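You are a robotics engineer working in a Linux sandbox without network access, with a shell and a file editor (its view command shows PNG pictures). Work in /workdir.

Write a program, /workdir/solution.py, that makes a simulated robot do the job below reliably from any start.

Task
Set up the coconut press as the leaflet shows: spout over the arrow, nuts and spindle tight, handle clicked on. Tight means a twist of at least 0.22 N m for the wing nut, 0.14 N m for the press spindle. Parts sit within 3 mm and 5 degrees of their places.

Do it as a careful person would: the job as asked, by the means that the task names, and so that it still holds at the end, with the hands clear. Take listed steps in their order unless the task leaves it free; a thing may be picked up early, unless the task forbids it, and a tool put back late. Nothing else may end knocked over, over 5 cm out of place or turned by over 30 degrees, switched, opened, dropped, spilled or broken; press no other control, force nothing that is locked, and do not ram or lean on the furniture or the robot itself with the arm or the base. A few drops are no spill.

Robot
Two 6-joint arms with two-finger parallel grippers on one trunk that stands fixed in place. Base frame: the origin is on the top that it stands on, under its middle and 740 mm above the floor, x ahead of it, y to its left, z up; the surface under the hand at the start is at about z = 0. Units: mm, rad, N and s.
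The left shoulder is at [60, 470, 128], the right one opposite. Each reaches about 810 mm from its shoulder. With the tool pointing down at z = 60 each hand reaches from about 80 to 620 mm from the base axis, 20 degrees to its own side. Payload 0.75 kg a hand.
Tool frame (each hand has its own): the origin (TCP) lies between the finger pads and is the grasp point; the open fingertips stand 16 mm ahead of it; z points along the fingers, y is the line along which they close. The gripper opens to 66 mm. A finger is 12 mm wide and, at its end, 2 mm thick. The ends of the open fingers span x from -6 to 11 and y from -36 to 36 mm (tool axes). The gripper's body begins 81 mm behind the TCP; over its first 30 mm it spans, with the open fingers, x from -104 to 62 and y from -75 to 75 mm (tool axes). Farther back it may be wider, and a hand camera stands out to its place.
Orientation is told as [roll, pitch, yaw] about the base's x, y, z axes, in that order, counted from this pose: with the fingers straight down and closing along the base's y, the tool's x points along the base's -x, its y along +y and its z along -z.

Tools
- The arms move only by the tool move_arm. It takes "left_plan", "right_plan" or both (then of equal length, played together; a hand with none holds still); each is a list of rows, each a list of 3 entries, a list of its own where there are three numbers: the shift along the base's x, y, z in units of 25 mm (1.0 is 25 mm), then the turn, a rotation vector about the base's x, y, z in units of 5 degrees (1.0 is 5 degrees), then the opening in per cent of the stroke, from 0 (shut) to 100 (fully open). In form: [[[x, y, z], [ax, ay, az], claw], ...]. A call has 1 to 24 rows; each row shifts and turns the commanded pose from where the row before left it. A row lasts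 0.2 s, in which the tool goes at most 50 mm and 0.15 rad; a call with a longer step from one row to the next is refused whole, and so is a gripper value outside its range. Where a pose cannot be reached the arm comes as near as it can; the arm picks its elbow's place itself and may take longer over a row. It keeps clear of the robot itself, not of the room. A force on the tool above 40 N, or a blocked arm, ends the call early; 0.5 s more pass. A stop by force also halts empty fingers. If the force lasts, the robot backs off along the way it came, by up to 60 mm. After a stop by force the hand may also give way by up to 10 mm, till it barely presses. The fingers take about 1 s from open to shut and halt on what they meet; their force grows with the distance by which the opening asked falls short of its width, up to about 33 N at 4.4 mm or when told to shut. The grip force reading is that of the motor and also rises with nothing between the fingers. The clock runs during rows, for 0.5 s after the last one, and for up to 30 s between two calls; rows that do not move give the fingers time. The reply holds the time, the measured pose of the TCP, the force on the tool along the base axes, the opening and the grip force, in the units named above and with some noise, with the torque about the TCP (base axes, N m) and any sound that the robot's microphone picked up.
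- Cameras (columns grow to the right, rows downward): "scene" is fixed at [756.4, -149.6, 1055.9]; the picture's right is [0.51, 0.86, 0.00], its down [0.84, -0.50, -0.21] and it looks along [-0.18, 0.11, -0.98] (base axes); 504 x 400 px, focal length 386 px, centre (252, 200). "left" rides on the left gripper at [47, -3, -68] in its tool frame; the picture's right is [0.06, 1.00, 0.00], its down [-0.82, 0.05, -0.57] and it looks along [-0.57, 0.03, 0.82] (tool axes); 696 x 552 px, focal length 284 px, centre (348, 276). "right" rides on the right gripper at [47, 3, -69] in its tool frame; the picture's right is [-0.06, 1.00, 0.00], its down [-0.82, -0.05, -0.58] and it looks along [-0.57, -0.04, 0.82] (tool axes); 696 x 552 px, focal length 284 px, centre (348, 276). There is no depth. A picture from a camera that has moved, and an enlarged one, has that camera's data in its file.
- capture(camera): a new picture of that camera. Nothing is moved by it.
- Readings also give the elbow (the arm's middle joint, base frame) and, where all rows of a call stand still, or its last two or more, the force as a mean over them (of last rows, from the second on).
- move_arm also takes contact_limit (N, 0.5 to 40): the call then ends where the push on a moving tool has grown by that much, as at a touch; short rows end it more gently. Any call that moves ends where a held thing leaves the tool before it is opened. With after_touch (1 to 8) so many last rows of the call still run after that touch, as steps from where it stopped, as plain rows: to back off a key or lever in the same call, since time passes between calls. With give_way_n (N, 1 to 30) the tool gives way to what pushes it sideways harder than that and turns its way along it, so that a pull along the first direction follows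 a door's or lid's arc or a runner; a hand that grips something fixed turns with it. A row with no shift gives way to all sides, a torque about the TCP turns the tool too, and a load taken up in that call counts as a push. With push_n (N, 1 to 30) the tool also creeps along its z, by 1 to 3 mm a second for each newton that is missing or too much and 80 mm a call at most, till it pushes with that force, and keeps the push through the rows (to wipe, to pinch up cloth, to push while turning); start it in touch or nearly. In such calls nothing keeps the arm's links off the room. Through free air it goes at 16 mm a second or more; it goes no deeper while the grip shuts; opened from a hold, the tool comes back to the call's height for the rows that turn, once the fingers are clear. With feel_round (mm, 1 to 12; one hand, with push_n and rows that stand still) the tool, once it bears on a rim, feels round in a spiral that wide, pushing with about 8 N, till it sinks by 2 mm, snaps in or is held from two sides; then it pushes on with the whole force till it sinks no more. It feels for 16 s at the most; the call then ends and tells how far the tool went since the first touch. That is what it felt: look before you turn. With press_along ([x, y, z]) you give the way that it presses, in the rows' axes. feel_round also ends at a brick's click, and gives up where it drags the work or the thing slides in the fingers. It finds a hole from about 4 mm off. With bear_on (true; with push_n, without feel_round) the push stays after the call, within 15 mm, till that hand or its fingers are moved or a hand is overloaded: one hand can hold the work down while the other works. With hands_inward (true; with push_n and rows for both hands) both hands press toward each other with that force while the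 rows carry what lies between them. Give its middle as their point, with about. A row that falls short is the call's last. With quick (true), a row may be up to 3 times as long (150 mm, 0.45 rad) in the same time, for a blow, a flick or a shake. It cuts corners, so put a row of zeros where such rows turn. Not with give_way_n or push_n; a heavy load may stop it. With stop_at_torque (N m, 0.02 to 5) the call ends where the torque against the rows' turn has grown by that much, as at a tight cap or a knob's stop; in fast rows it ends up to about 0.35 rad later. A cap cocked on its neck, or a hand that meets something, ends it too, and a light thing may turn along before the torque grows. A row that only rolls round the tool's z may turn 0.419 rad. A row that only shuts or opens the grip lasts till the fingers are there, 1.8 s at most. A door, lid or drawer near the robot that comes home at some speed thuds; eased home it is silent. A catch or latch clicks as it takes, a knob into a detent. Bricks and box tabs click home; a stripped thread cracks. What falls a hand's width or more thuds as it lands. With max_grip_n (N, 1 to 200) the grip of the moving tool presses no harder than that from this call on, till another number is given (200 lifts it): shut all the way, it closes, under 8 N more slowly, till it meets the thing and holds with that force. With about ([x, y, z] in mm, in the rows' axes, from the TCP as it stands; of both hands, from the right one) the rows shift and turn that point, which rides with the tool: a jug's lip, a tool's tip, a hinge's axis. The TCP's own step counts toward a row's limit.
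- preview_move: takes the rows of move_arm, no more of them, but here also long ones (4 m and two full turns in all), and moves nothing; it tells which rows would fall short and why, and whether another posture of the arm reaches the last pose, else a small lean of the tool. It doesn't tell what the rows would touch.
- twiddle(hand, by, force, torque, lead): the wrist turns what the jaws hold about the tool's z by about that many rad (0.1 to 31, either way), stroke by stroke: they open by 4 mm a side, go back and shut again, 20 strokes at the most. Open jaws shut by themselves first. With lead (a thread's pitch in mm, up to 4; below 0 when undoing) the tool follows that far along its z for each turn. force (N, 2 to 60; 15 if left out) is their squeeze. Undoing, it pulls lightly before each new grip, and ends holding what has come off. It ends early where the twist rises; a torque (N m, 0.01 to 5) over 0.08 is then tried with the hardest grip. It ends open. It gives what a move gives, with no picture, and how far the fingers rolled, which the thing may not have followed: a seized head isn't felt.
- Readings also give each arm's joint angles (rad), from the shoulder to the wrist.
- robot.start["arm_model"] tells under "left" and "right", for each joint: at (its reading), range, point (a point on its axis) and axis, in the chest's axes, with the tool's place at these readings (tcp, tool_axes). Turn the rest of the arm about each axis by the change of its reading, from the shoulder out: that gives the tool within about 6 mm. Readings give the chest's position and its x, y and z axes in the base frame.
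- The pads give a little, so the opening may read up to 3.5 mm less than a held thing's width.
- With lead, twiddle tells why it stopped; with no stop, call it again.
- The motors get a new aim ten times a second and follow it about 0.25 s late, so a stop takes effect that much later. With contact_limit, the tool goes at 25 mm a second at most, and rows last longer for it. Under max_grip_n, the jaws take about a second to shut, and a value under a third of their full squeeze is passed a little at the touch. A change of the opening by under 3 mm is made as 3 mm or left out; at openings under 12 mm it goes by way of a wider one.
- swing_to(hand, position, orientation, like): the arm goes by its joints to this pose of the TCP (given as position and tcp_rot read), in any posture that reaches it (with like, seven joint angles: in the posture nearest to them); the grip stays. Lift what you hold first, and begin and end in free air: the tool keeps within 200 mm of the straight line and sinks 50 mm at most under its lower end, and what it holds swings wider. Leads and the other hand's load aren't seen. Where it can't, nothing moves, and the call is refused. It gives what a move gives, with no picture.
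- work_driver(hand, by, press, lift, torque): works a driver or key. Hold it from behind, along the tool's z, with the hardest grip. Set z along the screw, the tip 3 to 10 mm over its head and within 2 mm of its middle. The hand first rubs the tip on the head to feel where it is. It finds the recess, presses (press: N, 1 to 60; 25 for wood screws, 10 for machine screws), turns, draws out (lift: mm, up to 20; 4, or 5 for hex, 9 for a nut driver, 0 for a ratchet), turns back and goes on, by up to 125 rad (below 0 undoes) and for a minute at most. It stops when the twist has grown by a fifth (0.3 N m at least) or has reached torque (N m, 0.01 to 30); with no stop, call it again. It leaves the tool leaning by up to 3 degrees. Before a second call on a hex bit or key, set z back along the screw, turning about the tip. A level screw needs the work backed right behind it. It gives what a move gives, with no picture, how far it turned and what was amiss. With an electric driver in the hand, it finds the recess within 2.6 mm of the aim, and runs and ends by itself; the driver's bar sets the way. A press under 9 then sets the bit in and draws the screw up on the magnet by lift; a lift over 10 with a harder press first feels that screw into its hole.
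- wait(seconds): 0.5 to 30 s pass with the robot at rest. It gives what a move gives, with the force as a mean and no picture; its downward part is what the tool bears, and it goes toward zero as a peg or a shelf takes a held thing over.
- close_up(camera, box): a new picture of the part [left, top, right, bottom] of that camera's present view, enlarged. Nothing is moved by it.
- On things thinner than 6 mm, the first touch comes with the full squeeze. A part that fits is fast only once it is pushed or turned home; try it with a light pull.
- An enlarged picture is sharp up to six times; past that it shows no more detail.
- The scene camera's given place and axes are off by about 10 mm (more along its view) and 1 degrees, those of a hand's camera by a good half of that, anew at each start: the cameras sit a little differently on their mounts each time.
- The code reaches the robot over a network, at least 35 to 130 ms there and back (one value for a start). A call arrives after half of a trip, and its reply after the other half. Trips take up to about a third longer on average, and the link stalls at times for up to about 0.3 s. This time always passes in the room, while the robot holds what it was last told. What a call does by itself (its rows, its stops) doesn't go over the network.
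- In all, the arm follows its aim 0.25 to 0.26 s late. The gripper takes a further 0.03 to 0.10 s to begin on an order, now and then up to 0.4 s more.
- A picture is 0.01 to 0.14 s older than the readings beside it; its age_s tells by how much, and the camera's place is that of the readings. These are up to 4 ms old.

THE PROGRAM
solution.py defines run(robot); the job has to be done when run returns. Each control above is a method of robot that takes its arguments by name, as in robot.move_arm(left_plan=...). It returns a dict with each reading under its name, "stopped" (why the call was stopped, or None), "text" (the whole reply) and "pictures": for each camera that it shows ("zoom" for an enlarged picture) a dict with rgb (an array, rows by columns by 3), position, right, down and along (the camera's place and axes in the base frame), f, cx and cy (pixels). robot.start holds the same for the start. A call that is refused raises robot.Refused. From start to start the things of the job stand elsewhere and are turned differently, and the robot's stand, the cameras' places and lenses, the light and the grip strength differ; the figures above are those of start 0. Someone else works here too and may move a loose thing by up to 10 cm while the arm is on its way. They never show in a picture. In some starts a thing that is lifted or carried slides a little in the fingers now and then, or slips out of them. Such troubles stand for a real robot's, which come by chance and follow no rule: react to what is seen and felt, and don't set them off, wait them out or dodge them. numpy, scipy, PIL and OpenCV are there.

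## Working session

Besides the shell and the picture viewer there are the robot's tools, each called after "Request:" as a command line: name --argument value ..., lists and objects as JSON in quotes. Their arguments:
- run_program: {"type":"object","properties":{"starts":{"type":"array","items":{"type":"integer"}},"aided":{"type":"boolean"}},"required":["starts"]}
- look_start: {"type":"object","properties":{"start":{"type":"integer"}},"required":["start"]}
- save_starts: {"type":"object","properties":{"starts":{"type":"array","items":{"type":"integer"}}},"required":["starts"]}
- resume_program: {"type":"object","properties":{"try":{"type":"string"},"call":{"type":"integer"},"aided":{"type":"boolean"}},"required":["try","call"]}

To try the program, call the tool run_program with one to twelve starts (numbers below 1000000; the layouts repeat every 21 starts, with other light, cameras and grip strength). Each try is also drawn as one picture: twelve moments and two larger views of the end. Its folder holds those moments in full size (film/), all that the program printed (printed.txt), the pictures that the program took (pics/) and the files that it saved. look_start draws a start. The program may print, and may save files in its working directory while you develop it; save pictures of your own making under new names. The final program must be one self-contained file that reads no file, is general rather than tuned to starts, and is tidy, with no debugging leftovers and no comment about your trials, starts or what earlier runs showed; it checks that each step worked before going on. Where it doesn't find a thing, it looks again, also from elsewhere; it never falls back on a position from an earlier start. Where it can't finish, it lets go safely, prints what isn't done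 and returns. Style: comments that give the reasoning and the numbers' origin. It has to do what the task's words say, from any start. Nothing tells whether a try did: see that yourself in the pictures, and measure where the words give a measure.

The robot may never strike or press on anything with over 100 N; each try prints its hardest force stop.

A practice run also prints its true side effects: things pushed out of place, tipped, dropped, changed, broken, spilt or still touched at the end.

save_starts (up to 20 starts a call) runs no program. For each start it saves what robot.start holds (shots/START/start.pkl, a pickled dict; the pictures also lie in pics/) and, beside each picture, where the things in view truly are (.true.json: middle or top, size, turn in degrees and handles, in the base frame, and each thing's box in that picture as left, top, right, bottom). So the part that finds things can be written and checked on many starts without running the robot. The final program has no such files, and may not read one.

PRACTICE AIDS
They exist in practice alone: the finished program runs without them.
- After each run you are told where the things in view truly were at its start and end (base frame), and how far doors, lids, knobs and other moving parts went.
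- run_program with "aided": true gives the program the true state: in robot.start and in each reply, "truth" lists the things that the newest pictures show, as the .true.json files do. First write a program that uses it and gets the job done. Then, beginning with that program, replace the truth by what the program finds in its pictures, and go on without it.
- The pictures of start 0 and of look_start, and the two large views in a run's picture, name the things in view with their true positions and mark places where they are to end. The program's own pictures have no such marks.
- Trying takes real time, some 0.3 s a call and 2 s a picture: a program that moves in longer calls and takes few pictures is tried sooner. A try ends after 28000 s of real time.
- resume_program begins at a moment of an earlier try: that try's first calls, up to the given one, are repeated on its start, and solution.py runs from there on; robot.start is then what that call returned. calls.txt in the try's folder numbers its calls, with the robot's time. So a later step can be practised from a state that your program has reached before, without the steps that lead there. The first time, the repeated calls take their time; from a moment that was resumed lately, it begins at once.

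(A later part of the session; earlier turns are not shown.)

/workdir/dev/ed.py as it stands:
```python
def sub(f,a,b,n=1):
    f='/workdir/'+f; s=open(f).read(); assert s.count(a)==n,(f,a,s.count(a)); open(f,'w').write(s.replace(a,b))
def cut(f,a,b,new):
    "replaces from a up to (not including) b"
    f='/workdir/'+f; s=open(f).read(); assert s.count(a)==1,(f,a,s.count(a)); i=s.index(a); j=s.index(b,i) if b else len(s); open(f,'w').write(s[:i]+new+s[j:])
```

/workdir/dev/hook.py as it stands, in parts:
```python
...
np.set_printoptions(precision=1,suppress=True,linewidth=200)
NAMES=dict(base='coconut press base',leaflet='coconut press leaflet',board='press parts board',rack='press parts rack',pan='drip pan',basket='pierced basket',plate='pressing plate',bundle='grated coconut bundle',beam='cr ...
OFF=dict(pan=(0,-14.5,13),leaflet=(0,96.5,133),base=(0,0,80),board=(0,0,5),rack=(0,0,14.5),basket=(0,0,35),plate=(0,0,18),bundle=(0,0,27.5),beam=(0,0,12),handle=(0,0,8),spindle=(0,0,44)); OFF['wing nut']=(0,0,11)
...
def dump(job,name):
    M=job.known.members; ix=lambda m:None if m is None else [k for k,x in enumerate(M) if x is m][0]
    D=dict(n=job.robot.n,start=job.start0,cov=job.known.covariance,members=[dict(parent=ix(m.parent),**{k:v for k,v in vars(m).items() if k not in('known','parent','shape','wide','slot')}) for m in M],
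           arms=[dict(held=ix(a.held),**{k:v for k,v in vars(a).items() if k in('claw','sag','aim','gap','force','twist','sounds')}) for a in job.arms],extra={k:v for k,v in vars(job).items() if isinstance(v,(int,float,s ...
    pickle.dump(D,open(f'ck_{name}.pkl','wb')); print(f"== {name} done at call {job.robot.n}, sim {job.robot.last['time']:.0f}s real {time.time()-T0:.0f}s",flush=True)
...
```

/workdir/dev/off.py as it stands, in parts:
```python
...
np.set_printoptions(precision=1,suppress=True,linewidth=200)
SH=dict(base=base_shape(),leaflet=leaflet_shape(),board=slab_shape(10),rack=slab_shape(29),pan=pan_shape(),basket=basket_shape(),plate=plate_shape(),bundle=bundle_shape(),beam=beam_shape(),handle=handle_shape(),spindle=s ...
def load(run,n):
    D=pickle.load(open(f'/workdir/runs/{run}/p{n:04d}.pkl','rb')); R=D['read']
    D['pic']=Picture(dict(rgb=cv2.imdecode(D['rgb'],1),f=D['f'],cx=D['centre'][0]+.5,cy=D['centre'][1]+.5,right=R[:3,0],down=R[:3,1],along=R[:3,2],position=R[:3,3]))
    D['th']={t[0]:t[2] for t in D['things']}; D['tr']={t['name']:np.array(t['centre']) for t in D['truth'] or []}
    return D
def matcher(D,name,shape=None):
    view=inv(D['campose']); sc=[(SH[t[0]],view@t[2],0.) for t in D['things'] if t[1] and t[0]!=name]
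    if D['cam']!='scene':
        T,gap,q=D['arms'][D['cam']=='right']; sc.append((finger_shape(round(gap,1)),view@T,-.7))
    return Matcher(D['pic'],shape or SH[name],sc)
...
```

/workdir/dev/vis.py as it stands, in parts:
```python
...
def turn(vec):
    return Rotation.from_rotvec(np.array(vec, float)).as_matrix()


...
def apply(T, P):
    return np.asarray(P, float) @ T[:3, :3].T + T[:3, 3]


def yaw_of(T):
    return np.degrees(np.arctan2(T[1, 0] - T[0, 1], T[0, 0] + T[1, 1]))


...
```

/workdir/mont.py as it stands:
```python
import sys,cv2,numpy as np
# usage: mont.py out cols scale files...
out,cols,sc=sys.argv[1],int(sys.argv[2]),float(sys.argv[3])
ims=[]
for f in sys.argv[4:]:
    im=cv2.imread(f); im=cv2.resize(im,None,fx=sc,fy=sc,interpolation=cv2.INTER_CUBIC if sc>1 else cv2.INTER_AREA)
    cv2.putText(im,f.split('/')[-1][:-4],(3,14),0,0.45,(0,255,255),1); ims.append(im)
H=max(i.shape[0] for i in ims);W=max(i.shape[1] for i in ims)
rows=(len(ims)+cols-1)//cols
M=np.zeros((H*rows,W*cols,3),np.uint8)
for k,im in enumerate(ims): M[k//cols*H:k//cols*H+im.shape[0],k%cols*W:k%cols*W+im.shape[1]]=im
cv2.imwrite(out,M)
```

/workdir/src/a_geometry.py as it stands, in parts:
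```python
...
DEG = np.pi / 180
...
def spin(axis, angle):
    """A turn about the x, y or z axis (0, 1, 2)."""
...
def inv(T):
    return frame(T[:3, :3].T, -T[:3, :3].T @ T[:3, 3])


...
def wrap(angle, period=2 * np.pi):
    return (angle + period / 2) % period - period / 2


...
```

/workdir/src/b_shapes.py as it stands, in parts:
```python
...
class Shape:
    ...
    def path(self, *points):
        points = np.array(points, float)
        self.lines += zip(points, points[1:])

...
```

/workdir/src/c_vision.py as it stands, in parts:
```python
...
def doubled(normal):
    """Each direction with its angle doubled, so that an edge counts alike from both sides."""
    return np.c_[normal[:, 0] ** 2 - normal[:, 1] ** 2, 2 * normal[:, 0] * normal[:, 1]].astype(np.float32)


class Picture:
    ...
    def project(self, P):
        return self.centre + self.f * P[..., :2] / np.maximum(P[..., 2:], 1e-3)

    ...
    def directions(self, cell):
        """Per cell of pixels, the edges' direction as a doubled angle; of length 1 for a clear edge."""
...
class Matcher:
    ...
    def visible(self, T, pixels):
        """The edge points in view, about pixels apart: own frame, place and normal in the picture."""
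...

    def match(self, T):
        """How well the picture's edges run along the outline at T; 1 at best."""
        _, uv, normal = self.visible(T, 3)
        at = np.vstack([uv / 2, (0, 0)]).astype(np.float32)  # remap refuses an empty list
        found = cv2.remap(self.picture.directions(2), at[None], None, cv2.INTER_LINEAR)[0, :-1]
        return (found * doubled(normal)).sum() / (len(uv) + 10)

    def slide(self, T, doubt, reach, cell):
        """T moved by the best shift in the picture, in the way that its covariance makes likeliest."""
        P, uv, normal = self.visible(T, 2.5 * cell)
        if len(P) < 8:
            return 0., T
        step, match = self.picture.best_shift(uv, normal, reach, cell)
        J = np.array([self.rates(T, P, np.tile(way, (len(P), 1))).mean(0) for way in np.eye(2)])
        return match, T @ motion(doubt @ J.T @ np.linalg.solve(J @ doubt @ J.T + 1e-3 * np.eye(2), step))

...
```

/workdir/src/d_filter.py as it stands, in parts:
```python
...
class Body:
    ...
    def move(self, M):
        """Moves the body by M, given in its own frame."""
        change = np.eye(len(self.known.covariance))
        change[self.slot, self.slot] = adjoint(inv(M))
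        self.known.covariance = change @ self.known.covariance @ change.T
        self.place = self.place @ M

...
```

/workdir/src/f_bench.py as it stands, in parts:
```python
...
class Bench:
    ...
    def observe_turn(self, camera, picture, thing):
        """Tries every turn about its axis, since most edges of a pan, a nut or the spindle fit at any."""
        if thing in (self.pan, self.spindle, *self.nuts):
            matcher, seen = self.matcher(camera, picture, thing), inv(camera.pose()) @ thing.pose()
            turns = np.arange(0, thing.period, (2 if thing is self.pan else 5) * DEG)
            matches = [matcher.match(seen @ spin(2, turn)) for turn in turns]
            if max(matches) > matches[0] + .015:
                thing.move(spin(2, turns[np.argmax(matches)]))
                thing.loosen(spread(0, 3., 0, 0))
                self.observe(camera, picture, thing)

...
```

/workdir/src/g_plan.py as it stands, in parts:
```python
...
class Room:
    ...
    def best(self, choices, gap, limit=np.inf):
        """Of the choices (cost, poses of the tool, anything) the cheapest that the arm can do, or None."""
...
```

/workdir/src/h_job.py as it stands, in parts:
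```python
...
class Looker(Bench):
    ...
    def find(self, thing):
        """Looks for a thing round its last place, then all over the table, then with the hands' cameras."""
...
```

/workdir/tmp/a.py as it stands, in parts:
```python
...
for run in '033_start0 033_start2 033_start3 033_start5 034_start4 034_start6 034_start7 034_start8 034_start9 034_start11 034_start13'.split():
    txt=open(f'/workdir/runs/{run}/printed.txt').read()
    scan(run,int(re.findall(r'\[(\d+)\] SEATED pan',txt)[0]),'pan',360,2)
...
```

View /workdir/tmp/m.png

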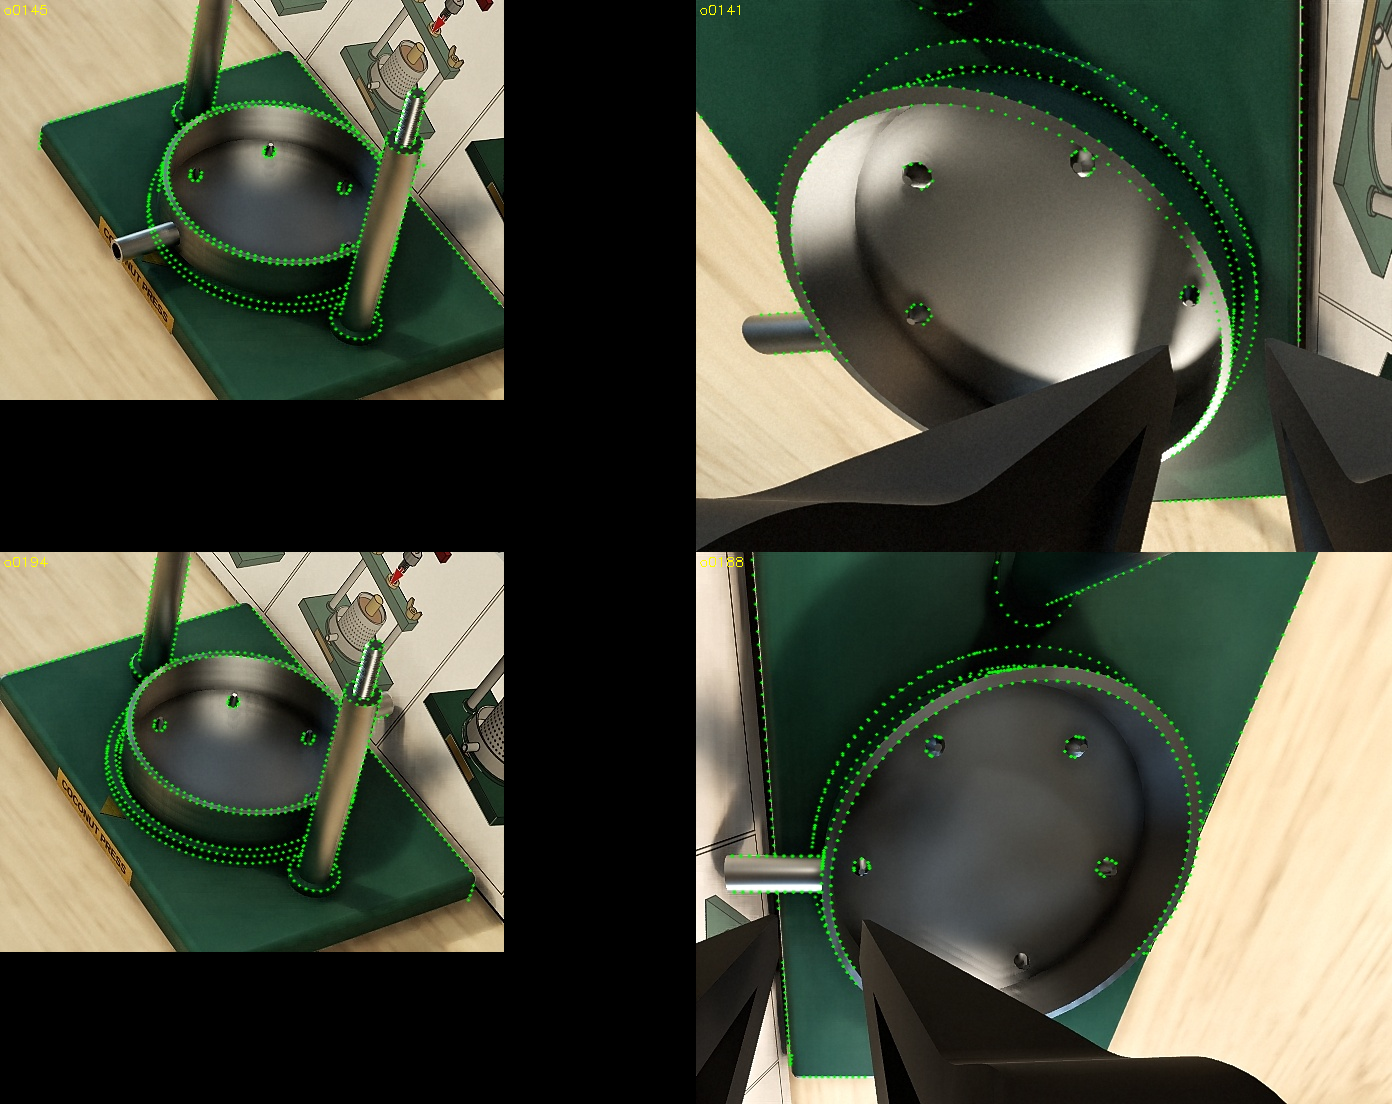

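```bash
cd /workdir; cat > dev/t_turn.py <<'E'
from off import *
NAMES=dict(pan='drip pan',spindle='press spindle'); NAMES['wing nut']='wing nut'
PER=dict(pan=2*np.pi,spindle=np.pi/2); PER['wing nut']=np.pi
def parts(m,T):
    _,uv,normal=m.visible(T,3)
    at=np.vstack([uv/2,(0,0)]).astype(np.float32)
    found=cv2.remap(m.picture.directions(2),at[None],None,cv2.INTER_LINEAR)[0,:-1]
    return (found*doubled(normal)).sum(),len(uv)
import re,os
out=[]
for run in sorted(glob.glob('/workdir/runs/040_*')):
    run=os.path.basename(run)
    for line in open(f'/workdir/runs/{run}/printed.txt'):
        g=re.match(r'\s+\[(\d+)\] SEATED (pan|wing nut|spindle)',line)
        if not g: continue
        n,name=int(g[1]),g[2]
        if name!='pan' and n%4: continue
        try: D=load(run,n)
        except FileNotFoundError: continue
        view=inv(D['campose'])
        c=[t for t in D['things'] if t[0]==name]
        t=min(c,key=lambda t:norm(D['pic'].project(apply(view@t[2],(0,0,10)))-D['pic'].size/2))
        m=matcher(D,name); sh,T,_=m.find(view@t[2],3*t[3])
        W=D['campose']@T
        tr=min([x for x in D['truth'] if x['name']==NAMES[name]],key=lambda x:norm(W[:3,3]-x['centre']),default=None)
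        if tr is None: continue
        turns=np.arange(0,PER[name],(2 if name=='pan' else 5)*DEG)
        S=np.array([parts(m,T@spin(2,a)) for a in turns])
        err=np.array([wrap(yaw_of(W)+a-tr['yaw']*DEG,PER[name])/DEG for a in turns])
        out.append((run,n,name,D['cam'],S,err))
pickle.dump(out,open('/workdir/tmp/turn.pkl','wb'))
E
cd dev; OMP_NUM_THREADS=1 python t_turn.py; cat > t_turn2.py <<'E'
import pickle,numpy as np
out=pickle.load(open('/workdir/tmp/turn.pkl','rb'))
for run,n,name,cam,S,err in out:
    s=''
    for m0 in (None,.15,.25,.35):
        v=S[:,0]/(S[:,1]+10) if m0 is None else (S[:,0]-m0*S[:,1])/(S[:,1].mean()+10)
        good=np.abs(err)<(8 if name=='pan' else 12)
        s+=f' | {v[good].max()-v[~good].max():+.3f}'
    print(run,n,name,cam,int(S[:,1].mean()),f'{err[0]:.0f}',s)
E
python t_turn2.py
```

```text
040_start1 105 pan right 548 -1  | +0.005 | +0.042 | +0.036 | +0.030
040_start1 109 pan scene 601 -1  | +0.025 | +0.045 | +0.042 | +0.039
040_start1 300 wing nut left 456 -1  | +0.275 | +0.243 | +0.250 | +0.257
040_start1 428 wing nut left 488 0  | +0.368 | +0.350 | +0.353 | +0.355
040_start1 432 wing nut left 485 0  | +0.382 | +0.367 | +0.367 | +0.366
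040_start1 452 wing nut left 467 -1  | +0.374 | +0.363 | +0.363 | +0.363
040_start1 468 wing nut left 470 -1  | +0.362 | +0.343 | +0.345 | +0.348
040_start1 504 wing nut left 442 0  | +0.346 | +0.346 | +0.345 | +0.345
040_start1 548 spindle left 325 -1  | +0.198 | +0.179 | +0.183 | +0.187
040_start1 588 spindle left 302 -0  | +0.233 | +0.236 | +0.237 | +0.236
040_start1 628 spindle left 304 -0  | +0.230 | +0.233 | +0.235 | +0.232
040_start10 148 pan right 710 -0  | +0.006 | +0.036 | +0.031 | +0.026
040_start10 152 pan scene 477 -0  | +0.039 | +0.053 | +0.052 | +0.051
040_start12 141 pan right 673 1  | +0.003 | +0.030 | +0.026 | +0.021
040_start12 145 pan scene 461 0  | -0.009 | +0.041 | +0.033 | +0.025
040_start12 188 pan left 557 -180  | -0.007 | +0.053 | +0.044 | +0.034
040_start12 190 pan left 781 0  | -0.006 | +0.036 | +0.030 | +0.024
040_start12 194 pan scene 471 0  | +0.028 | +0.012 | +0.015 | +0.017
040_start14 111 pan right 678 -0  | -0.001 | +0.037 | +0.032 | +0.026
040_start14 115 pan scene 460 -0  | +0.028 | +0.051 | +0.051 | +0.047
040_start14 324 wing nut left 461 0  | +0.242 | +0.211 | +0.218 | +0.225
040_start14 376 wing nut right 500 1  | +0.357 | +0.341 | +0.344 | +0.346
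040_start14 400 wing nut right 455 -0  | +0.407 | +0.376 | +0.380 | +0.384
040_start14 472 wing nut left 478 -0  | +0.382 | +0.377 | +0.376 | +0.374
040_start14 488 wing nut left 475 0  | +0.388 | +0.380 | +0.379 | +0.379
040_start14 508 wing nut left 480 -0  | +0.378 | +0.373 | +0.371 | +0.370
040_start14 584 spindle left 342 -1  | +0.205 | +0.183 | +0.188 | +0.193
040_start14 588 spindle left 390 -0  | +0.219 | +0.192 | +0.197 | +0.203
040_start14 596 spindle left 335 -0  | +0.252 | +0.257 | +0.256 | +0.255
040_start14 688 spindle left 354 0  | +0.222 | +0.196 | +0.201 | +0.206
040_start15 152 pan right 673 0  | +0.006 | +0.036 | +0.030 | +0.025
040_start15 156 pan scene 583 0  | +0.022 | +0.043 | +0.040 | +0.036
040_start15 408 wing nut right 497 1  | +0.315 | +0.300 | +0.302 | +0.305
040_start15 436 wing nut right 490 2  | +0.316 | +0.306 | +0.308 | +0.310
040_start16 143 pan left 619 0  | +0.008 | +0.043 | +0.038 | +0.032
040_start16 147 pan scene 535 0  | +0.035 | +0.055 | +0.053 | +0.050
040_start16 372 wing nut left 463 -0  | +0.271 | +0.238 | +0.245 | +0.253
040_start16 656 spindle left 422 1  | +0.227 | +0.229 | +0.228 | +0.228
040_start16 748 spindle left 338 0  | +0.239 | +0.239 | +0.240 | +0.240
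040_start16 772 spindle left 385 -0  | +0.248 | +0.223 | +0.228 | +0.234
040_start17 153 pan right 612 0  | +0.002 | +0.041 | +0.035 | +0.030
040_start17 158 pan scene 639 0  | +0.043 | +0.052 | +0.050 | +0.049
040_start17 612 wing nut left 422 -0  | +0.314 | +0.317 | +0.314 | +0.311
040_start17 692 spindle left 330 0  | +0.224 | +0.197 | +0.203 | +0.209
040_start17 716 spindle left 305 -0  | +0.232 | +0.210 | +0.215 | +0.220
040_start18 161 pan left 605 0  | -0.003 | +0.037 | +0.029 | +0.021
040_start18 165 pan scene 501 1  | +0.034 | +0.059 | +0.058 | +0.054
040_start18 444 wing nut right 480 2  | +0.276 | +0.273 | +0.272 | +0.271
040_start18 460 wing nut right 479 1  | +0.320 | +0.296 | +0.298 | +0.301
040_start18 488 wing nut right 433 1  | +0.379 | +0.350 | +0.355 | +0.359
040_start18 552 wing nut left 478 1  | +0.320 | +0.306 | +0.308 | +0.310
040_start18 564 wing nut left 478 1  | +0.355 | +0.342 | +0.344 | +0.346
040_start18 608 wing nut left 433 0  | +0.407 | +0.384 | +0.384 | +0.385
040_start18 628 wing nut left 460 0  | +0.339 | +0.342 | +0.340 | +0.338
040_start18 684 spindle left 323 -0  | +0.155 | +0.139 | +0.143 | +0.148
040_start18 740 spindle left 323 0  | +0.181 | +0.183 | +0.182 | +0.182
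040_start18 788 spindle left 311 0  | +0.208 | +0.188 | +0.193 | +0.198
040_start19 301 pan right 700 0  | +0.007 | +0.039 | +0.033 | +0.028
040_start19 306 pan right 713 60  | +0.036 | +0.026 | +0.028 | +0.029
040_start19 311 pan scene 460 0  | +0.035 | +0.051 | +0.047 | +0.044
040_start19 572 wing nut right 421 1  | +0.361 | +0.331 | +0.336 | +0.340
040_start21 116 pan right 575 0  | +0.009 | +0.047 | +0.040 | +0.034
040_start21 120 pan scene 649 -0  | +0.053 | +0.061 | +0.060 | +0.059
040_start21 380 wing nut right 479 0  | +0.326 | +0.330 | +0.328 | +0.325
040_start21 424 wing nut left 470 0  | +0.357 | +0.342 | +0.344 | +0.346
040_start21 480 wing nut left 426 -0  | +0.384 | +0.355 | +0.359 | +0.363
040_start21 496 wing nut left 413 -0  | +0.325 | +0.331 | +0.329 | +0.328
040_start21 544 spindle left 321 -0  | +0.227 | +0.231 | +0.230 | +0.229
040_start21 640 spindle left 307 0  | +0.224 | +0.233 | +0.233 | +0.228
040_start23 146 pan right 630 -0  | +0.004 | +0.038 | +0.032 | +0.026
040_start23 150 pan scene 419 -0  | +0.058 | +0.064 | +0.063 | +0.062
040_start23 368 wing nut right 479 1  | +0.326 | +0.301 | +0.304 | +0.306
040_start23 408 wing nut right 434 0  | +0.388 | +0.371 | +0.370 | +0.370
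040_start23 528 wing nut left 441 0  | +0.372 | +0.347 | +0.350 | +0.354
040_start23 604 spindle left 300 -0  | +0.232 | +0.223 | +0.226 | +0.228
040_start23 640 spindle left 312 -0  | +0.230 | +0.239 | +0.237 | +0.236
040_start26 144 pan right 613 -1  | +0.009 | +0.045 | +0.038 | +0.032
040_start26 148 pan scene 564 -0  | +0.038 | +0.056 | +0.053 | +0.051
040_start26 432 wing nut right 432 -0  | +0.433 | +0.408 | +0.409 | +0.409
040_start26 536 wing nut left 494 -0  | +0.316 | +0.298 | +0.300 | +0.303
040_start26 560 wing nut left 441 0  | +0.352 | +0.357 | +0.355 | +0.353
040_start26 592 spindle left 415 -0  | +0.219 | +0.229 | +0.229 | +0.225
```

```bash
cd /workdir; python - <<'E'
import sys; sys.path.insert(0,'dev')
from ed import *
cut('src/c_vision.py','    def match(self, T):','    def slide(', '''    def match(self, T):
        """For each point of the outline at T, how well the picture's edge there runs along it; 1 at best."""
        _, uv, normal = self.visible(T, 3)
        at = np.vstack([uv / 2, (0, 0)]).astype(np.float32)  # remap refuses an empty list
        return (cv2.remap(self.picture.directions(2), at[None], None, cv2.INTER_LINEAR)[0, :-1] * doubled(normal)).sum(1)

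''')
sub('src/f_bench.py','''            if max(matches) > matches[0] + .015:
                thing.move(spin(2, turns[np.argmax(matches)]))
''','''            # A sum of what exceeds chance, for a mean would favour the turns that hide the spout.
            scores = [(match - .15).sum() / (len(matches[0]) + 10) for match in matches]
            if max(scores) > scores[0] + .015:
                thing.move(spin(2, turns[np.argmax(scores)]))
''')
E
cut -c1-200 runs/040_start19/printed.txt | grep -v "^   \[[0-9]*\] [rl] tilt" | head -120
```

```text
   [7] scene sees wing nut 0.51 n25 moved [ 0. -0.  0.] [-0.1  0.6 -0. ] err [-5.6  4.9 -0. ] yaw 0.5 tilt 0.0/0
   search wing nut False [0. 0. 0.] 
   [11] left sees base 0.75 n313 moved [-1.  -1.9 -3.2] [ 2.  -6.8 -1.3] err [0.5 4.  0. ] yaw 1.0 tilt 0.0/0
   [16] left sees base 0.73 n296 moved [ 0.3 -0.4 -0.5] [-2.2  2.  -2.7] err [1.8 3.2 0. ] yaw 0.9 tilt 0.0/0
   [21] left sees base 0.77 n305 moved [ 0.2 -0.3 -0.1] [ 0.8  0.5 -1.8] err [2. 3. 0.] yaw 1.0 tilt 0.0/0
   [29] right sees base 0.70 n301 moved [-1.1  1.5 -0. ] [-6.1 -1.  -7.2] err [0.3 2.7 0. ] yaw 0.8 tilt 0.0/0
   [34] right sees base 0.72 n293 moved [ 0.6  0.  -0. ] [-1.1  0.9 -3.6] err [0.4 2.8 0. ] yaw 0.8 tilt 0.0/0
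[41] find wing nut
   search wing nut False [0. 0. 0.] 
   search wing nut False [0. 0. 0.] 
   search wing nut False [0. 0. 0.] 
   search wing nut False [0. 0. 0.] 
   search wing nut False [0. 0. 0.] 
   search wing nut False [0. 0. 0.] 
   search wing nut False [0. 0. 0.] 
   search wing nut False [0. 0. 0.] 
   search wing nut False [0. 0. 0.] 
Mishap: the wing nut was not found.
[89] recover
[96] find wing nut
   search wing nut False [0. 0. 0.] 
   search wing nut False [0. 0. 0.] 
   search wing nut False [0. 0. 0.] 
   search wing nut False [0. 0. 0.] 
   found [ 286.8 -106.2   -0. ]  err [-284.2 -348.2  -29. ] yaw -6.5 tilt 0.0/0
[121] fetch_base
   [158] left sees base 0.62 n477 moved [ 0.4  0.2 -0.8] [ 1.6 -0.9 -1.3] err [ 1.3 -0.4 -0. ] yaw 0.1 tilt 0.0/0
   [159] right sees base 0.74 n369 moved [-0.1  0.1 -0.3] [2.8 0.9 0.1] err [ 0.2  0.7 -0. ] yaw -0.1 tilt 0.0/0
   base at [356.2  25.6  -0. ]  err [ 0.2  0.7 -0. ] yaw -0.1 tilt 0.0/0
   [166] scene sees base 0.70 n514 moved [-0.1 -0.2  0.3] [-1.2  0.6 -6.3] err [ 0.3  0.6 -0. ] yaw -0.1 tilt 0.0/0
arrow 0.0
== 0prep done at call 166, sim 405s real 460s
[166] take pan right lean 30/0 at [ 644.9 -168.3   10. ]
   [170] right sees pan 0.71 n347 moved [-0.1  0.2 -1.5] [2.  5.1 1.5] err [1.9 0.7 0.6] yaw -0.3 tilt 0.1/0
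   [173] right sees pan 0.78 n200 moved [-0.1 -0.3  0.4] [ 0.8 -2.1 -1.7] err [1.5 1.3 0.4] yaw -0.1 tilt 0.2/0
   [182] right sees pan 0.65 n124 moved [-2.5  2.4  0.4] [-3.7  1.7  1.4] err [ 4.4  2.6 -1.2] yaw -1.9 tilt 3.1/3
   gap 1.7 33.2
   to free place [ 300. -400.    0.]
   [197] right sees pan 0.72 n289 moved [ 0.5 -0.2  2.3] [ 2.5 -0.4  0.3] err [ 2.4 -1.3  0.2] yaw -0.2 tilt 0.2/0
[197] take pan right lean 10/0 at [ 301.9 -397.8    0.2]
   [205] right sees pan 0.69 n323 moved [ 0.2 -0.2  0.3] [ 1.4  0.5 -1.5] err [ 2.4 -0.1 -0.6] yaw 0.1 tilt 0.1/0
   [212] right sees pan 0.65 n141 moved [-0.7 -0.4  2.8] [3.  0.2 1.4] err [ 3.8 -0.1  1.2] yaw -0.3 tilt 1.1/0
   gap 1.0 32.8
   [237] pressed 4 {'feel_round': 3}
   [240] pressed 4 {'feel_round': 3}
   [248] left sees pan 0.77 n286 moved [ 0.8  0.5 -0.2] [ 0.5  1.8 -1.2] err [0.6 0.3 0.5] yaw 0.7 tilt 1.3/1
   [276] pressed 4 {'feel_round': 3}
   [280] pressed 4 {'feel_round': 3}
   [301] right sees pan 0.79 n289 moved [ 0.2 -0.9  2. ] [ 0.9 -1.7 -0. ] err [-7.5 11.8  0.6] yaw 60.1 tilt 0.4/0
   [301] SEATED pan tilt 0.5 yaw 60.2 off 1.1 h 0.3 xy [1.1 0.3] TRUE rel [14.  3. 31.] yaw 0.0 tilt 0
   [306] SEATED pan tilt 0.1 yaw -0.0 off 1.3 h 0.6 xy [1.3 0.4] TRUE rel [14.  3. 31.] yaw 0.0 tilt 0
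   [311] scene sees base 0.54 n204 moved [0.  0.  0.2] [-0.   0.2 -0.7] err [ 0.9  0.8 -0. ] yaw 0.0 tilt 0.0/0
   [311] SEATED pan tilt 0.1 yaw -0.0 off 1.4 h 0.3 xy [1.4 0.2] TRUE rel [14.  3. 31.] yaw 0.0 tilt 0
== 1pan done at call 311, sim 665s real 806s
[311] take basket right lean 20/0 at [ 385.3 -296.8    7. ]
   [317] right sees basket 0.75 n236 moved [ 0.2 -0.3 -0. ] [-1.4 -0.4  2.8] err [ 2.1  0.9 -0.8] yaw 0.0 tilt 0.2/0
   [324] right sees basket 0.79 n175 moved [ 0.5 -0.   1. ] [-0.5  1.8  0.5] err [ 2.4  1.2 -0.2] yaw 0.0 tilt 0.8/1
   gap 3.1 32.9
   [348] right sees basket 0.74 n197 moved [-0.2 -0.   0. ] [1.6 0.7 0.3] err [ 0.4  0.2 -0.5] yaw 0.0 tilt 0.4/0
   [348] SEATED basket tilt 0.4 yaw 0.0 off 0.2 h 0.4 xy [-0.3  0.3] TRUE rel [ 0.  0. 57.] yaw -206.0 tilt 0
== 2basket done at call 348, sim 720s real 869s
[348] take bundle right lean 20/0 at [ 519.  -181.8   10. ]
   gap 55.4 3.5
   [376] right sees bundle 0.66 n59 moved [-0.  0. -0.] [-5.   0.5 -0.1] err [ 0.6 -0.5 -1.1] yaw 0.0 tilt 0.0/0
   [391] right sees bundle 0.58 n139 moved [-0.3 -0.5 -0. ] [-1.5 -0.2 -1.4] err [-0.1  0.5 -1.1] yaw 0.0 tilt 0.0/0
== 3bundle done at call 391, sim 778s real 935s
[391] take plate right lean 30/0 at [ 596.2 -311.7   10. ]
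   [396] right sees plate 0.78 n231 moved [0.4 0.1 0. ] [ 0.1 -2.9 -1.2] err [ 3.3  3.4 -0.5] yaw 0.0 tilt 0.2/0
   gap 20.7 32.8
   [428] SEATED plate tilt 1.0 yaw 0.0 off 0.3 h -0.7 xy [-0.2 -0.6] TRUE rel [-1.  0. 95.] yaw -239.0 tilt 0
== 4plate done at call 428, sim 826s real 994s
[428] take beam left lean 20/8 at [650.8 305.8  29. ]
   [435] left sees beam 0.90 n274 moved [-0.2  0.  -0.1] [ 1.  -3.2  0.7] err [-0.4  2.8  0.2] yaw 0.1 tilt 0.0/0
   [438] left sees beam 0.88 n286 moved [-0.1  0.   0.1] [-0.9 -1.4 -1. ] err [0.1 2.5 0.1] yaw 0.2 tilt 0.1/0
   [445] left sees beam 0.75 n232 moved [-6.9  0.4 -0.2] [-0.5 -0.3  1.4] err [-0.2  2.2  0.8] yaw 0.0 tilt 5.0/6
   gap 29.6 33.2
   [450] left sees base 0.62 n31 moved [-0.1 -0.5 -0.1] [ 2.7 -0.5 -1. ] err [ 0.8  1.1 -0.1] yaw -0.0 tilt 0.0/0
   [458] right sees beam 0.83 n118 moved [ 0.4 -0.2  0. ] [ 0.5 -1.2 -1. ] err [0.8 0.5 0.2] yaw -0.0 tilt 0.4/0
   [463] pressed 6 {'feel_round': 3}
   [468] left sees beam 0.89 n249 moved [ 0.5 -0.1 -0.2] [-0.1  0.5 -1.8] err [1.  1.  0.4] yaw 0.0 tilt 0.1/0
   [468] SEATED beam tilt 0.1 yaw 0.1 off 1.1 h 0.5 xy [ 0.9 -0.5] TRUE rel [  0.   1. 145.] yaw 0.0 tilt 0
== 5beam done at call 468, sim 902s real 1099s
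[468] take wing nut left lean 30/0 at [572.5 318.3  29. ]
   [476] left sees wing nut 0.79 n255 moved [-0.3  0.1 -0.1] [ 0.8 -1.9 -0.7] err [ 0.   2.  -0.4] yaw -0.1 tilt 0.1/0
   gap 36.7 33.3
   [487] left sees base 0.46 n14 NO moved [ 0.  0. -0.] [ 0.1  0.6 -0. ] err [ 0.9  1.1 -0. ] yaw -0.1 tilt 0.0/0
   [490] left sees base 0.33 n9 NO moved [0. 0. 0.] [-0.  -0.   0.1] err [ 0.9  1.2 -0.1] yaw -0.1 tilt 0.0/0
   [495] pressed 4 {'feel_round': 3}
   [496] left sees base 0.00 n0 NO moved [0. 0. 0.] [0. 0. 0.] err [ 0.9  1.2 -0.1] yaw 0.9 tilt 0.0/0
   [499] left sees wing nut 0.85 n205 moved [-0.  -0.2  5.2] [-0.2  0.3  1.8] err [ 0.9  0.4 -0.6] yaw -0.3 tilt 0.5/0
   [499] left sees base 0.00 n1 NO moved [0. 0. 0.] [0. 0. 0.] err [ 0.9  1.2 -0.1] yaw 0.9 tilt 0.0/0
   [499] SEATED wing nut tilt 0.5 yaw 0.0 off 0.2 h 7.6 xy [-0.3  0. ] TRUE rel [  6. -71. 170.] yaw -62.0 tilt 0
   [506] SEATED wing nut tilt 0.4 yaw 0.0 off 0.2 h 8.1 xy [ 0.1 -0.1] TRUE rel [  6. -71. 170.] yaw -62.0 tilt 0
   [514] SEATED wing nut tilt 0.4 yaw 0.0 off 0.3 h 7.5 xy [ 0.1 -0.1] TRUE rel [  6. -71. 169.] yaw -220.0 tilt 0
   [531] right sees base 0.71 n169 moved [0.1 0.1 0.7] [-0.2  1.5 -0.6] err [ 0.7  1.1 -0.1] yaw 0.9 tilt 0.0/0
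   [531] SEATED wing nut tilt 0.6 yaw 0.0 off 0.5 h 5.6 xy [ 0.1 -0.3] TRUE rel [  6. -71. 167.] yaw -40.0 tilt 0
   [550] right sees wing nut 0.77 n199 moved [-0.1 -0.2 -4.4] [ 1.5 -0.5 -0.4] err [ 0.9  0.2 -0.2] yaw 0.8 tilt 0.7/0
   [550] right sees base 0.70 n182 moved [ 0.1  0.3 -0. ] [-1.   0.9 -0.9] err [ 0.7  1.  -0.1] yaw 0.9 tilt 0.0/0
   [550] SEATED wing nut tilt 0.5 yaw 0.0 off 0.3 h 3.2 xy [ 0.1 -0.2] TRUE rel [  6. -71. 165.] yaw -39.0 tilt 0
   [572] SEATED wing nut tilt 0.8 yaw 0.0 off 0.4 h 0.7 xy [ 0.2 -0.3] TRUE rel [  6. -71. 162.] yaw -39.0 tilt 0
   [575] STOPPED stopped in row 4 (right hand): the torque grew by the amount asked; the commanded pose is now the measured one
   stroke False q5 -0.87 twist -0.04 gap 36.7
   [578] SEATED wing nut tilt 0.4 yaw 0.0 off 0.2 h 0.8 xy [ 0.2 -0.1] TRUE rel [  6. -71. 162.] yaw -81.0 tilt 0
   [578] tighten drag 0.08: 0.05/23.8 0.02/23.8 0.04/23.8 0.01/23.8 0.08/23.8 0.05/23.8 0.08/24.1 0.27/24.5 0.33/24.5 0.15/24.8 0.36/25.2 0.41/25.2 0.47/25.5 -> True lean 1
   [598] SEATED wing nut tilt 0.3 yaw 0.0 off 0.3 h 0.4 xy [ 0.2 -0.1] TRUE rel [  6. -71. 162.] yaw -90.0 tilt 0
== 6nut done at call 599, sim 1119s real 1400s
Mishap: the wing nut is out of reach.
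[599] recover
Mishap: the wing nut is out of reach.
[606] recover
Mishap: the wing nut is out of reach.
[608] recover
Mishap: the wing nut is out of reach.
[610] recover
Mishap: the wing nut is out of reach.
Traceback (most recent call last):
  File "solution.py", line 2087, in run
    try: script(job)
         ~~~~~~^^^^^
  File "solution.py", line 2078, in standard
```

```bash
cd /workdir; sed -n '/== 5beam/,$p' runs/040_start15/printed.txt | cut -c1-220 | head -50
```

```text
== 5beam done at call 346, sim 600s real 803s
[346] take wing nut left lean 30/0 at [561.4 331.6  29. ]
   [353] left sees wing nut 0.83 n260 moved [-0.2  0.1 11.3] [ 1.8 -0.8 -0.3] err [-1.3  3.9 -0.1] yaw -0.7 tilt 0.1/0
   gap 36.8 29.6
   [365] left sees base 0.42 n13 NO moved [ 0.  0. -0.] [ 0.1 -0.1  0.4] err [-0.6  2.8 -0. ] yaw -0.2 tilt 0.0/0
   [365] l tilt 0.4 yaw 0.0 off 2.2 h 20.8 xy [-1.7  1.4] f [-3.9  5.4 -1.9]
   [368] left sees base 0.48 n8 NO moved [0. 0. 0.] [-0.3 -0.3  0.2] err [-0.6  2.7 -0. ] yaw -0.2 tilt 0.0/0
   [368] l tilt 0.3 yaw 0.0 off 1.4 h 15.3 xy [-0.7 -1.3] f [ 3.2 -4.2  1.6]
   [371] pressed 4 {'feel_round': 3}
   [372] left sees base 0.00 n0 NO moved [0. 0. 0.] [0. 0. 0.] err [-0.6  2.7 -0. ] yaw -0.2 tilt 0.0/0
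   [372] l tilt 1.2 yaw 0.0 off 0.2 h 7.6 xy [-0.3 -0.3] f [ 1.9 -0.7  1.7]
   [375] left sees base 0.00 n0 NO moved [0. 0. 0.] [0. 0. 0.] err [-0.6  2.7 -0. ] yaw -0.2 tilt 0.0/0
   [375] SEATED wing nut tilt 1.3 yaw 0.0 off 0.2 h 7.6 xy [-0.3 -0.3] TRUE rel [ -3. -72. 170.] yaw -64.0 tilt 0
   [382] SEATED wing nut tilt 0.1 yaw 0.0 off 0.3 h 8.0 xy [-0.3 -0.2] TRUE rel [ -3. -72. 170.] yaw -64.0 tilt 0
   [391] SEATED wing nut tilt 0.6 yaw 0.0 off 0.2 h 7.0 xy [-0.2 -0.1] TRUE rel [ -3. -72. 169.] yaw -211.0 tilt 0
   [408] SEATED wing nut tilt 0.5 yaw 0.0 off 0.1 h 5.1 xy [-0.1 -0.1] TRUE rel [ -3. -72. 167.] yaw -33.0 tilt 0
   [436] SEATED wing nut tilt 0.4 yaw 0.0 off 0.1 h 2.6 xy [-0.1 -0. ] TRUE rel [ -3. -72. 165.] yaw -34.0 tilt 0
   [459] SEATED wing nut tilt 0.8 yaw 0.0 off 0.1 h 0.3 xy [-0.   0.1] TRUE rel [ -3. -72. 162.] yaw -33.0 tilt 0
   [466] STOPPED stopped in row 4 (right hand): the torque grew by the amount asked; the commanded pose is now the measured one
   stroke False q5 -0.97 twist 0.09 gap 36.8
   [469] SEATED wing nut tilt 0.6 yaw 0.0 off 0.2 h 0.2 xy [-0.1 -0.1] TRUE rel [ -3. -72. 162.] yaw -67.0 tilt 0
   [469] tighten drag 0.07: 0.03/23.9 0.03/23.9 0.06/23.9 0.02/23.9 0.02/23.9 0.02/23.9 0.06/24.2 0.06/23.7 0.05/23.7 0.07/23.9 0.35/24.6 0.54/24.6 -> True lean 0
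   [490] SEATED wing nut tilt 0.5 yaw 0.0 off 0.1 h 0.2 xy [-0.1 -0.1] TRUE rel [ -3. -72. 162.] yaw -78.0 tilt 0
== 6nut done at call 491, sim 835s real 1109s
[491] take wing nut left lean 0/0 at [565.7 256.7  29. ]
   [498] left sees wing nut 0.85 n262 moved [ 0.4  0.1 -6.2] [-1.8 -0.4 -0.7] err [-2.2  4.2 -0.3] yaw -0.3 tilt 0.2/0
   gap 36.8 30.0
   [509] l tilt 0.4 yaw 0.0 off 1.4 h 23.8 xy [-0.2 -1.3] f [ 5.2 -4.4  1.9]
   [512] l tilt 0.8 yaw 0.0 off 1.4 h 15.1 xy [-1.5  0.4] f [ 2.  -3.7  0.7]
   [515] STOPPED stopped in row 6 (left hand): it sank and bears again, or is held from two sides; the commanded pose is now the measured one
   [516] pressed 4 {'feel_round': 3}
   [517] left sees wing nut 0.83 n199 moved [-1.8 -0.4  0.5] [ 0.1 -2.1  0.2] err [-1.6  2.5 -0.5] yaw -0.0 tilt 0.4/0
   [517] l tilt 0.4 yaw 0.0 off 0.5 h 9.4 xy [-0.4 -0.4] f [-4.2  5.1 -2.5]
   [518] STOPPED stopped in row 6 (left hand): the held thing left the tool; the commanded pose is now the measured one
   [518] heard: thud
   [519] pressed 4 {'feel_round': 3}
Mishap: the wing nut is not in the hand as it was.
[519] recover
[524] find wing nut
   search wing nut False [384.6  94.  197.9] 
   search wing nut False [384.6  94.  197.9] 
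   search wing nut False [384.6  94.  197.9] 
   search wing nut False [384.6  94.  197.9] 
   search wing nut False [384.6  94.  197.9] 
   search wing nut False [384.6  94.  197.9] 
   search wing nut False [384.6  94.  197.9] 
   search wing nut False [384.6  94.  197.9] 
   search wing nut False [384.6  94.  197.9] 
Mishap: the wing nut was not found.
[572] recover
```

```bash
cd /workdir; grep -l "left the tool" runs/*/printed.txt; grep -h "left the tool" runs/*/printed.txt | cut -c1-100; ls runs/040_start19/p00*.pkl | tr '\n' ' '; cd dev; cat > t1.py <<'E'
from off import *
ims=[]
for n in (7,):
    D=load('040_start19',n); cv2.imwrite(f'/workdir/tmp/a{n}.png',D['pic'].rgb[:,:,::-1]); print([(t['name'],t['centre']) for t in D['truth']])
for n in range(41,90):
    try: D=load('040_start19',n)
    except FileNotFoundError: continue
    uv=D['pic'].project(apply(inv(D['campose']),(571,242,40)))
    if (uv>0).all() and (uv<D['pic'].size).all(): print(n,D['cam'],uv,D['pic'].f); cv2.imwrite(f'/workdir/tmp/a{n}.png',D['pic'].rgb[:,:,::-1])
E
python t1.py
```

```text
runs/033_start0/printed.txt
runs/033_start3/printed.txt
runs/033_start5/printed.txt
runs/034_start6/printed.txt
runs/040_start12/printed.txt
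runs/040_start15/printed.txt
   [59] STOPPED stopped in row 2 (right hand): the held thing left the tool; the commanded pose is n
Mishap: the arms were stopped in row 2 (right hand): the held thing left the tool; the commanded pos
   [57] STOPPED stopped in row 2 (right hand): the held thing left the tool; the commanded pose is n
Mishap: the arms were stopped in row 2 (right hand): the held thing left the tool; the commanded pos
   [55] STOPPED stopped in row 2 (right hand): the held thing left the tool; the commanded pose is n
Mishap: the arms were stopped in row 2 (right hand): the held thing left the tool; the commanded pos
   [476] STOPPED stopped in row 1 (left hand): the held thing left the tool; the commanded pose is n
   [104] STOPPED stopped in row 6 (right hand): the held thing left the tool; the commanded pose is 
Mishap: the right arm was stopped in row 6 (right hand): the held thing left the tool; the commanded
   [518] STOPPED stopped in row 6 (left hand): the held thing left the tool; the commanded pose is n
runs/040_start19/p0005.pkl runs/040_start19/p0006.pkl runs/040_start19/p0007.pkl runs/040_start19/p0011.pkl runs/040_start19/p0016.pkl runs/040_start19/p0021.pkl runs/040_start19/p0029.pkl runs/040_start19/p0034.pkl runs/040_start19/p0038.pkl runs/040_start19/p0042.pkl runs/040_start19/p0043.pkl runs/040_start19/p0044.pkl runs/040_start19/p0045.pkl runs/040_start19/p0046.pkl runs/040_start19/p0047.pkl runs/040_start19/p0048.pkl runs/040_start19/p0053.pkl runs/040_start19/p0060.pkl runs/040_start19/p0066.pkl runs/040_start19/p0072.pkl runs/040_start19/p0079.pkl runs/040_start19/p0087.pkl runs/040_start19/p0089.pkl runs/040_start19/p0097.pkl runs/040_start19/p0098.pkl runs/040_start19/p0099.pkl [('coconut press base', [515.0, 67.0, 80.0]), ('drip pan', [637.0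, -161.0, 23.0]), ('pierced basket', [382.0, -298.0, 45.0]), ('grated coconut bundle', [517.0, -184.0, 38.0]), ('pressing plate', [593.0, -318.0, 28.0]), ('cross beam', [654.0, 304.0, 41.0]), ('wing nut', [571.0, 242.0, 40.0]), ('wing nut', [574.0, 317.0, 40.0]), ('press spindle', [497.0, 390.0, 49.0]), ('red press handle', [473.0, 281.0, 37.0]), ('press parts rack', [555.0, 328.0, 15.0]), ('press parts board', [530.0, -235.0, 5.0])]
45 scene [ 26.3 321.8] 1064.1
47 scene [465.4 239.7] 1019.7
48 scene [161.9  87.1] 911.7
87 left [234.6 497.3] 378.0
89 left [545.2 163. ] 410.2
```

```bash
cd /workdir; python mont.py tmp/m.png 3 1 tmp/a7.png tmp/a47.png tmp/a48.png tmp/a87.png tmp/a89.png
```

```text
(no output)
```

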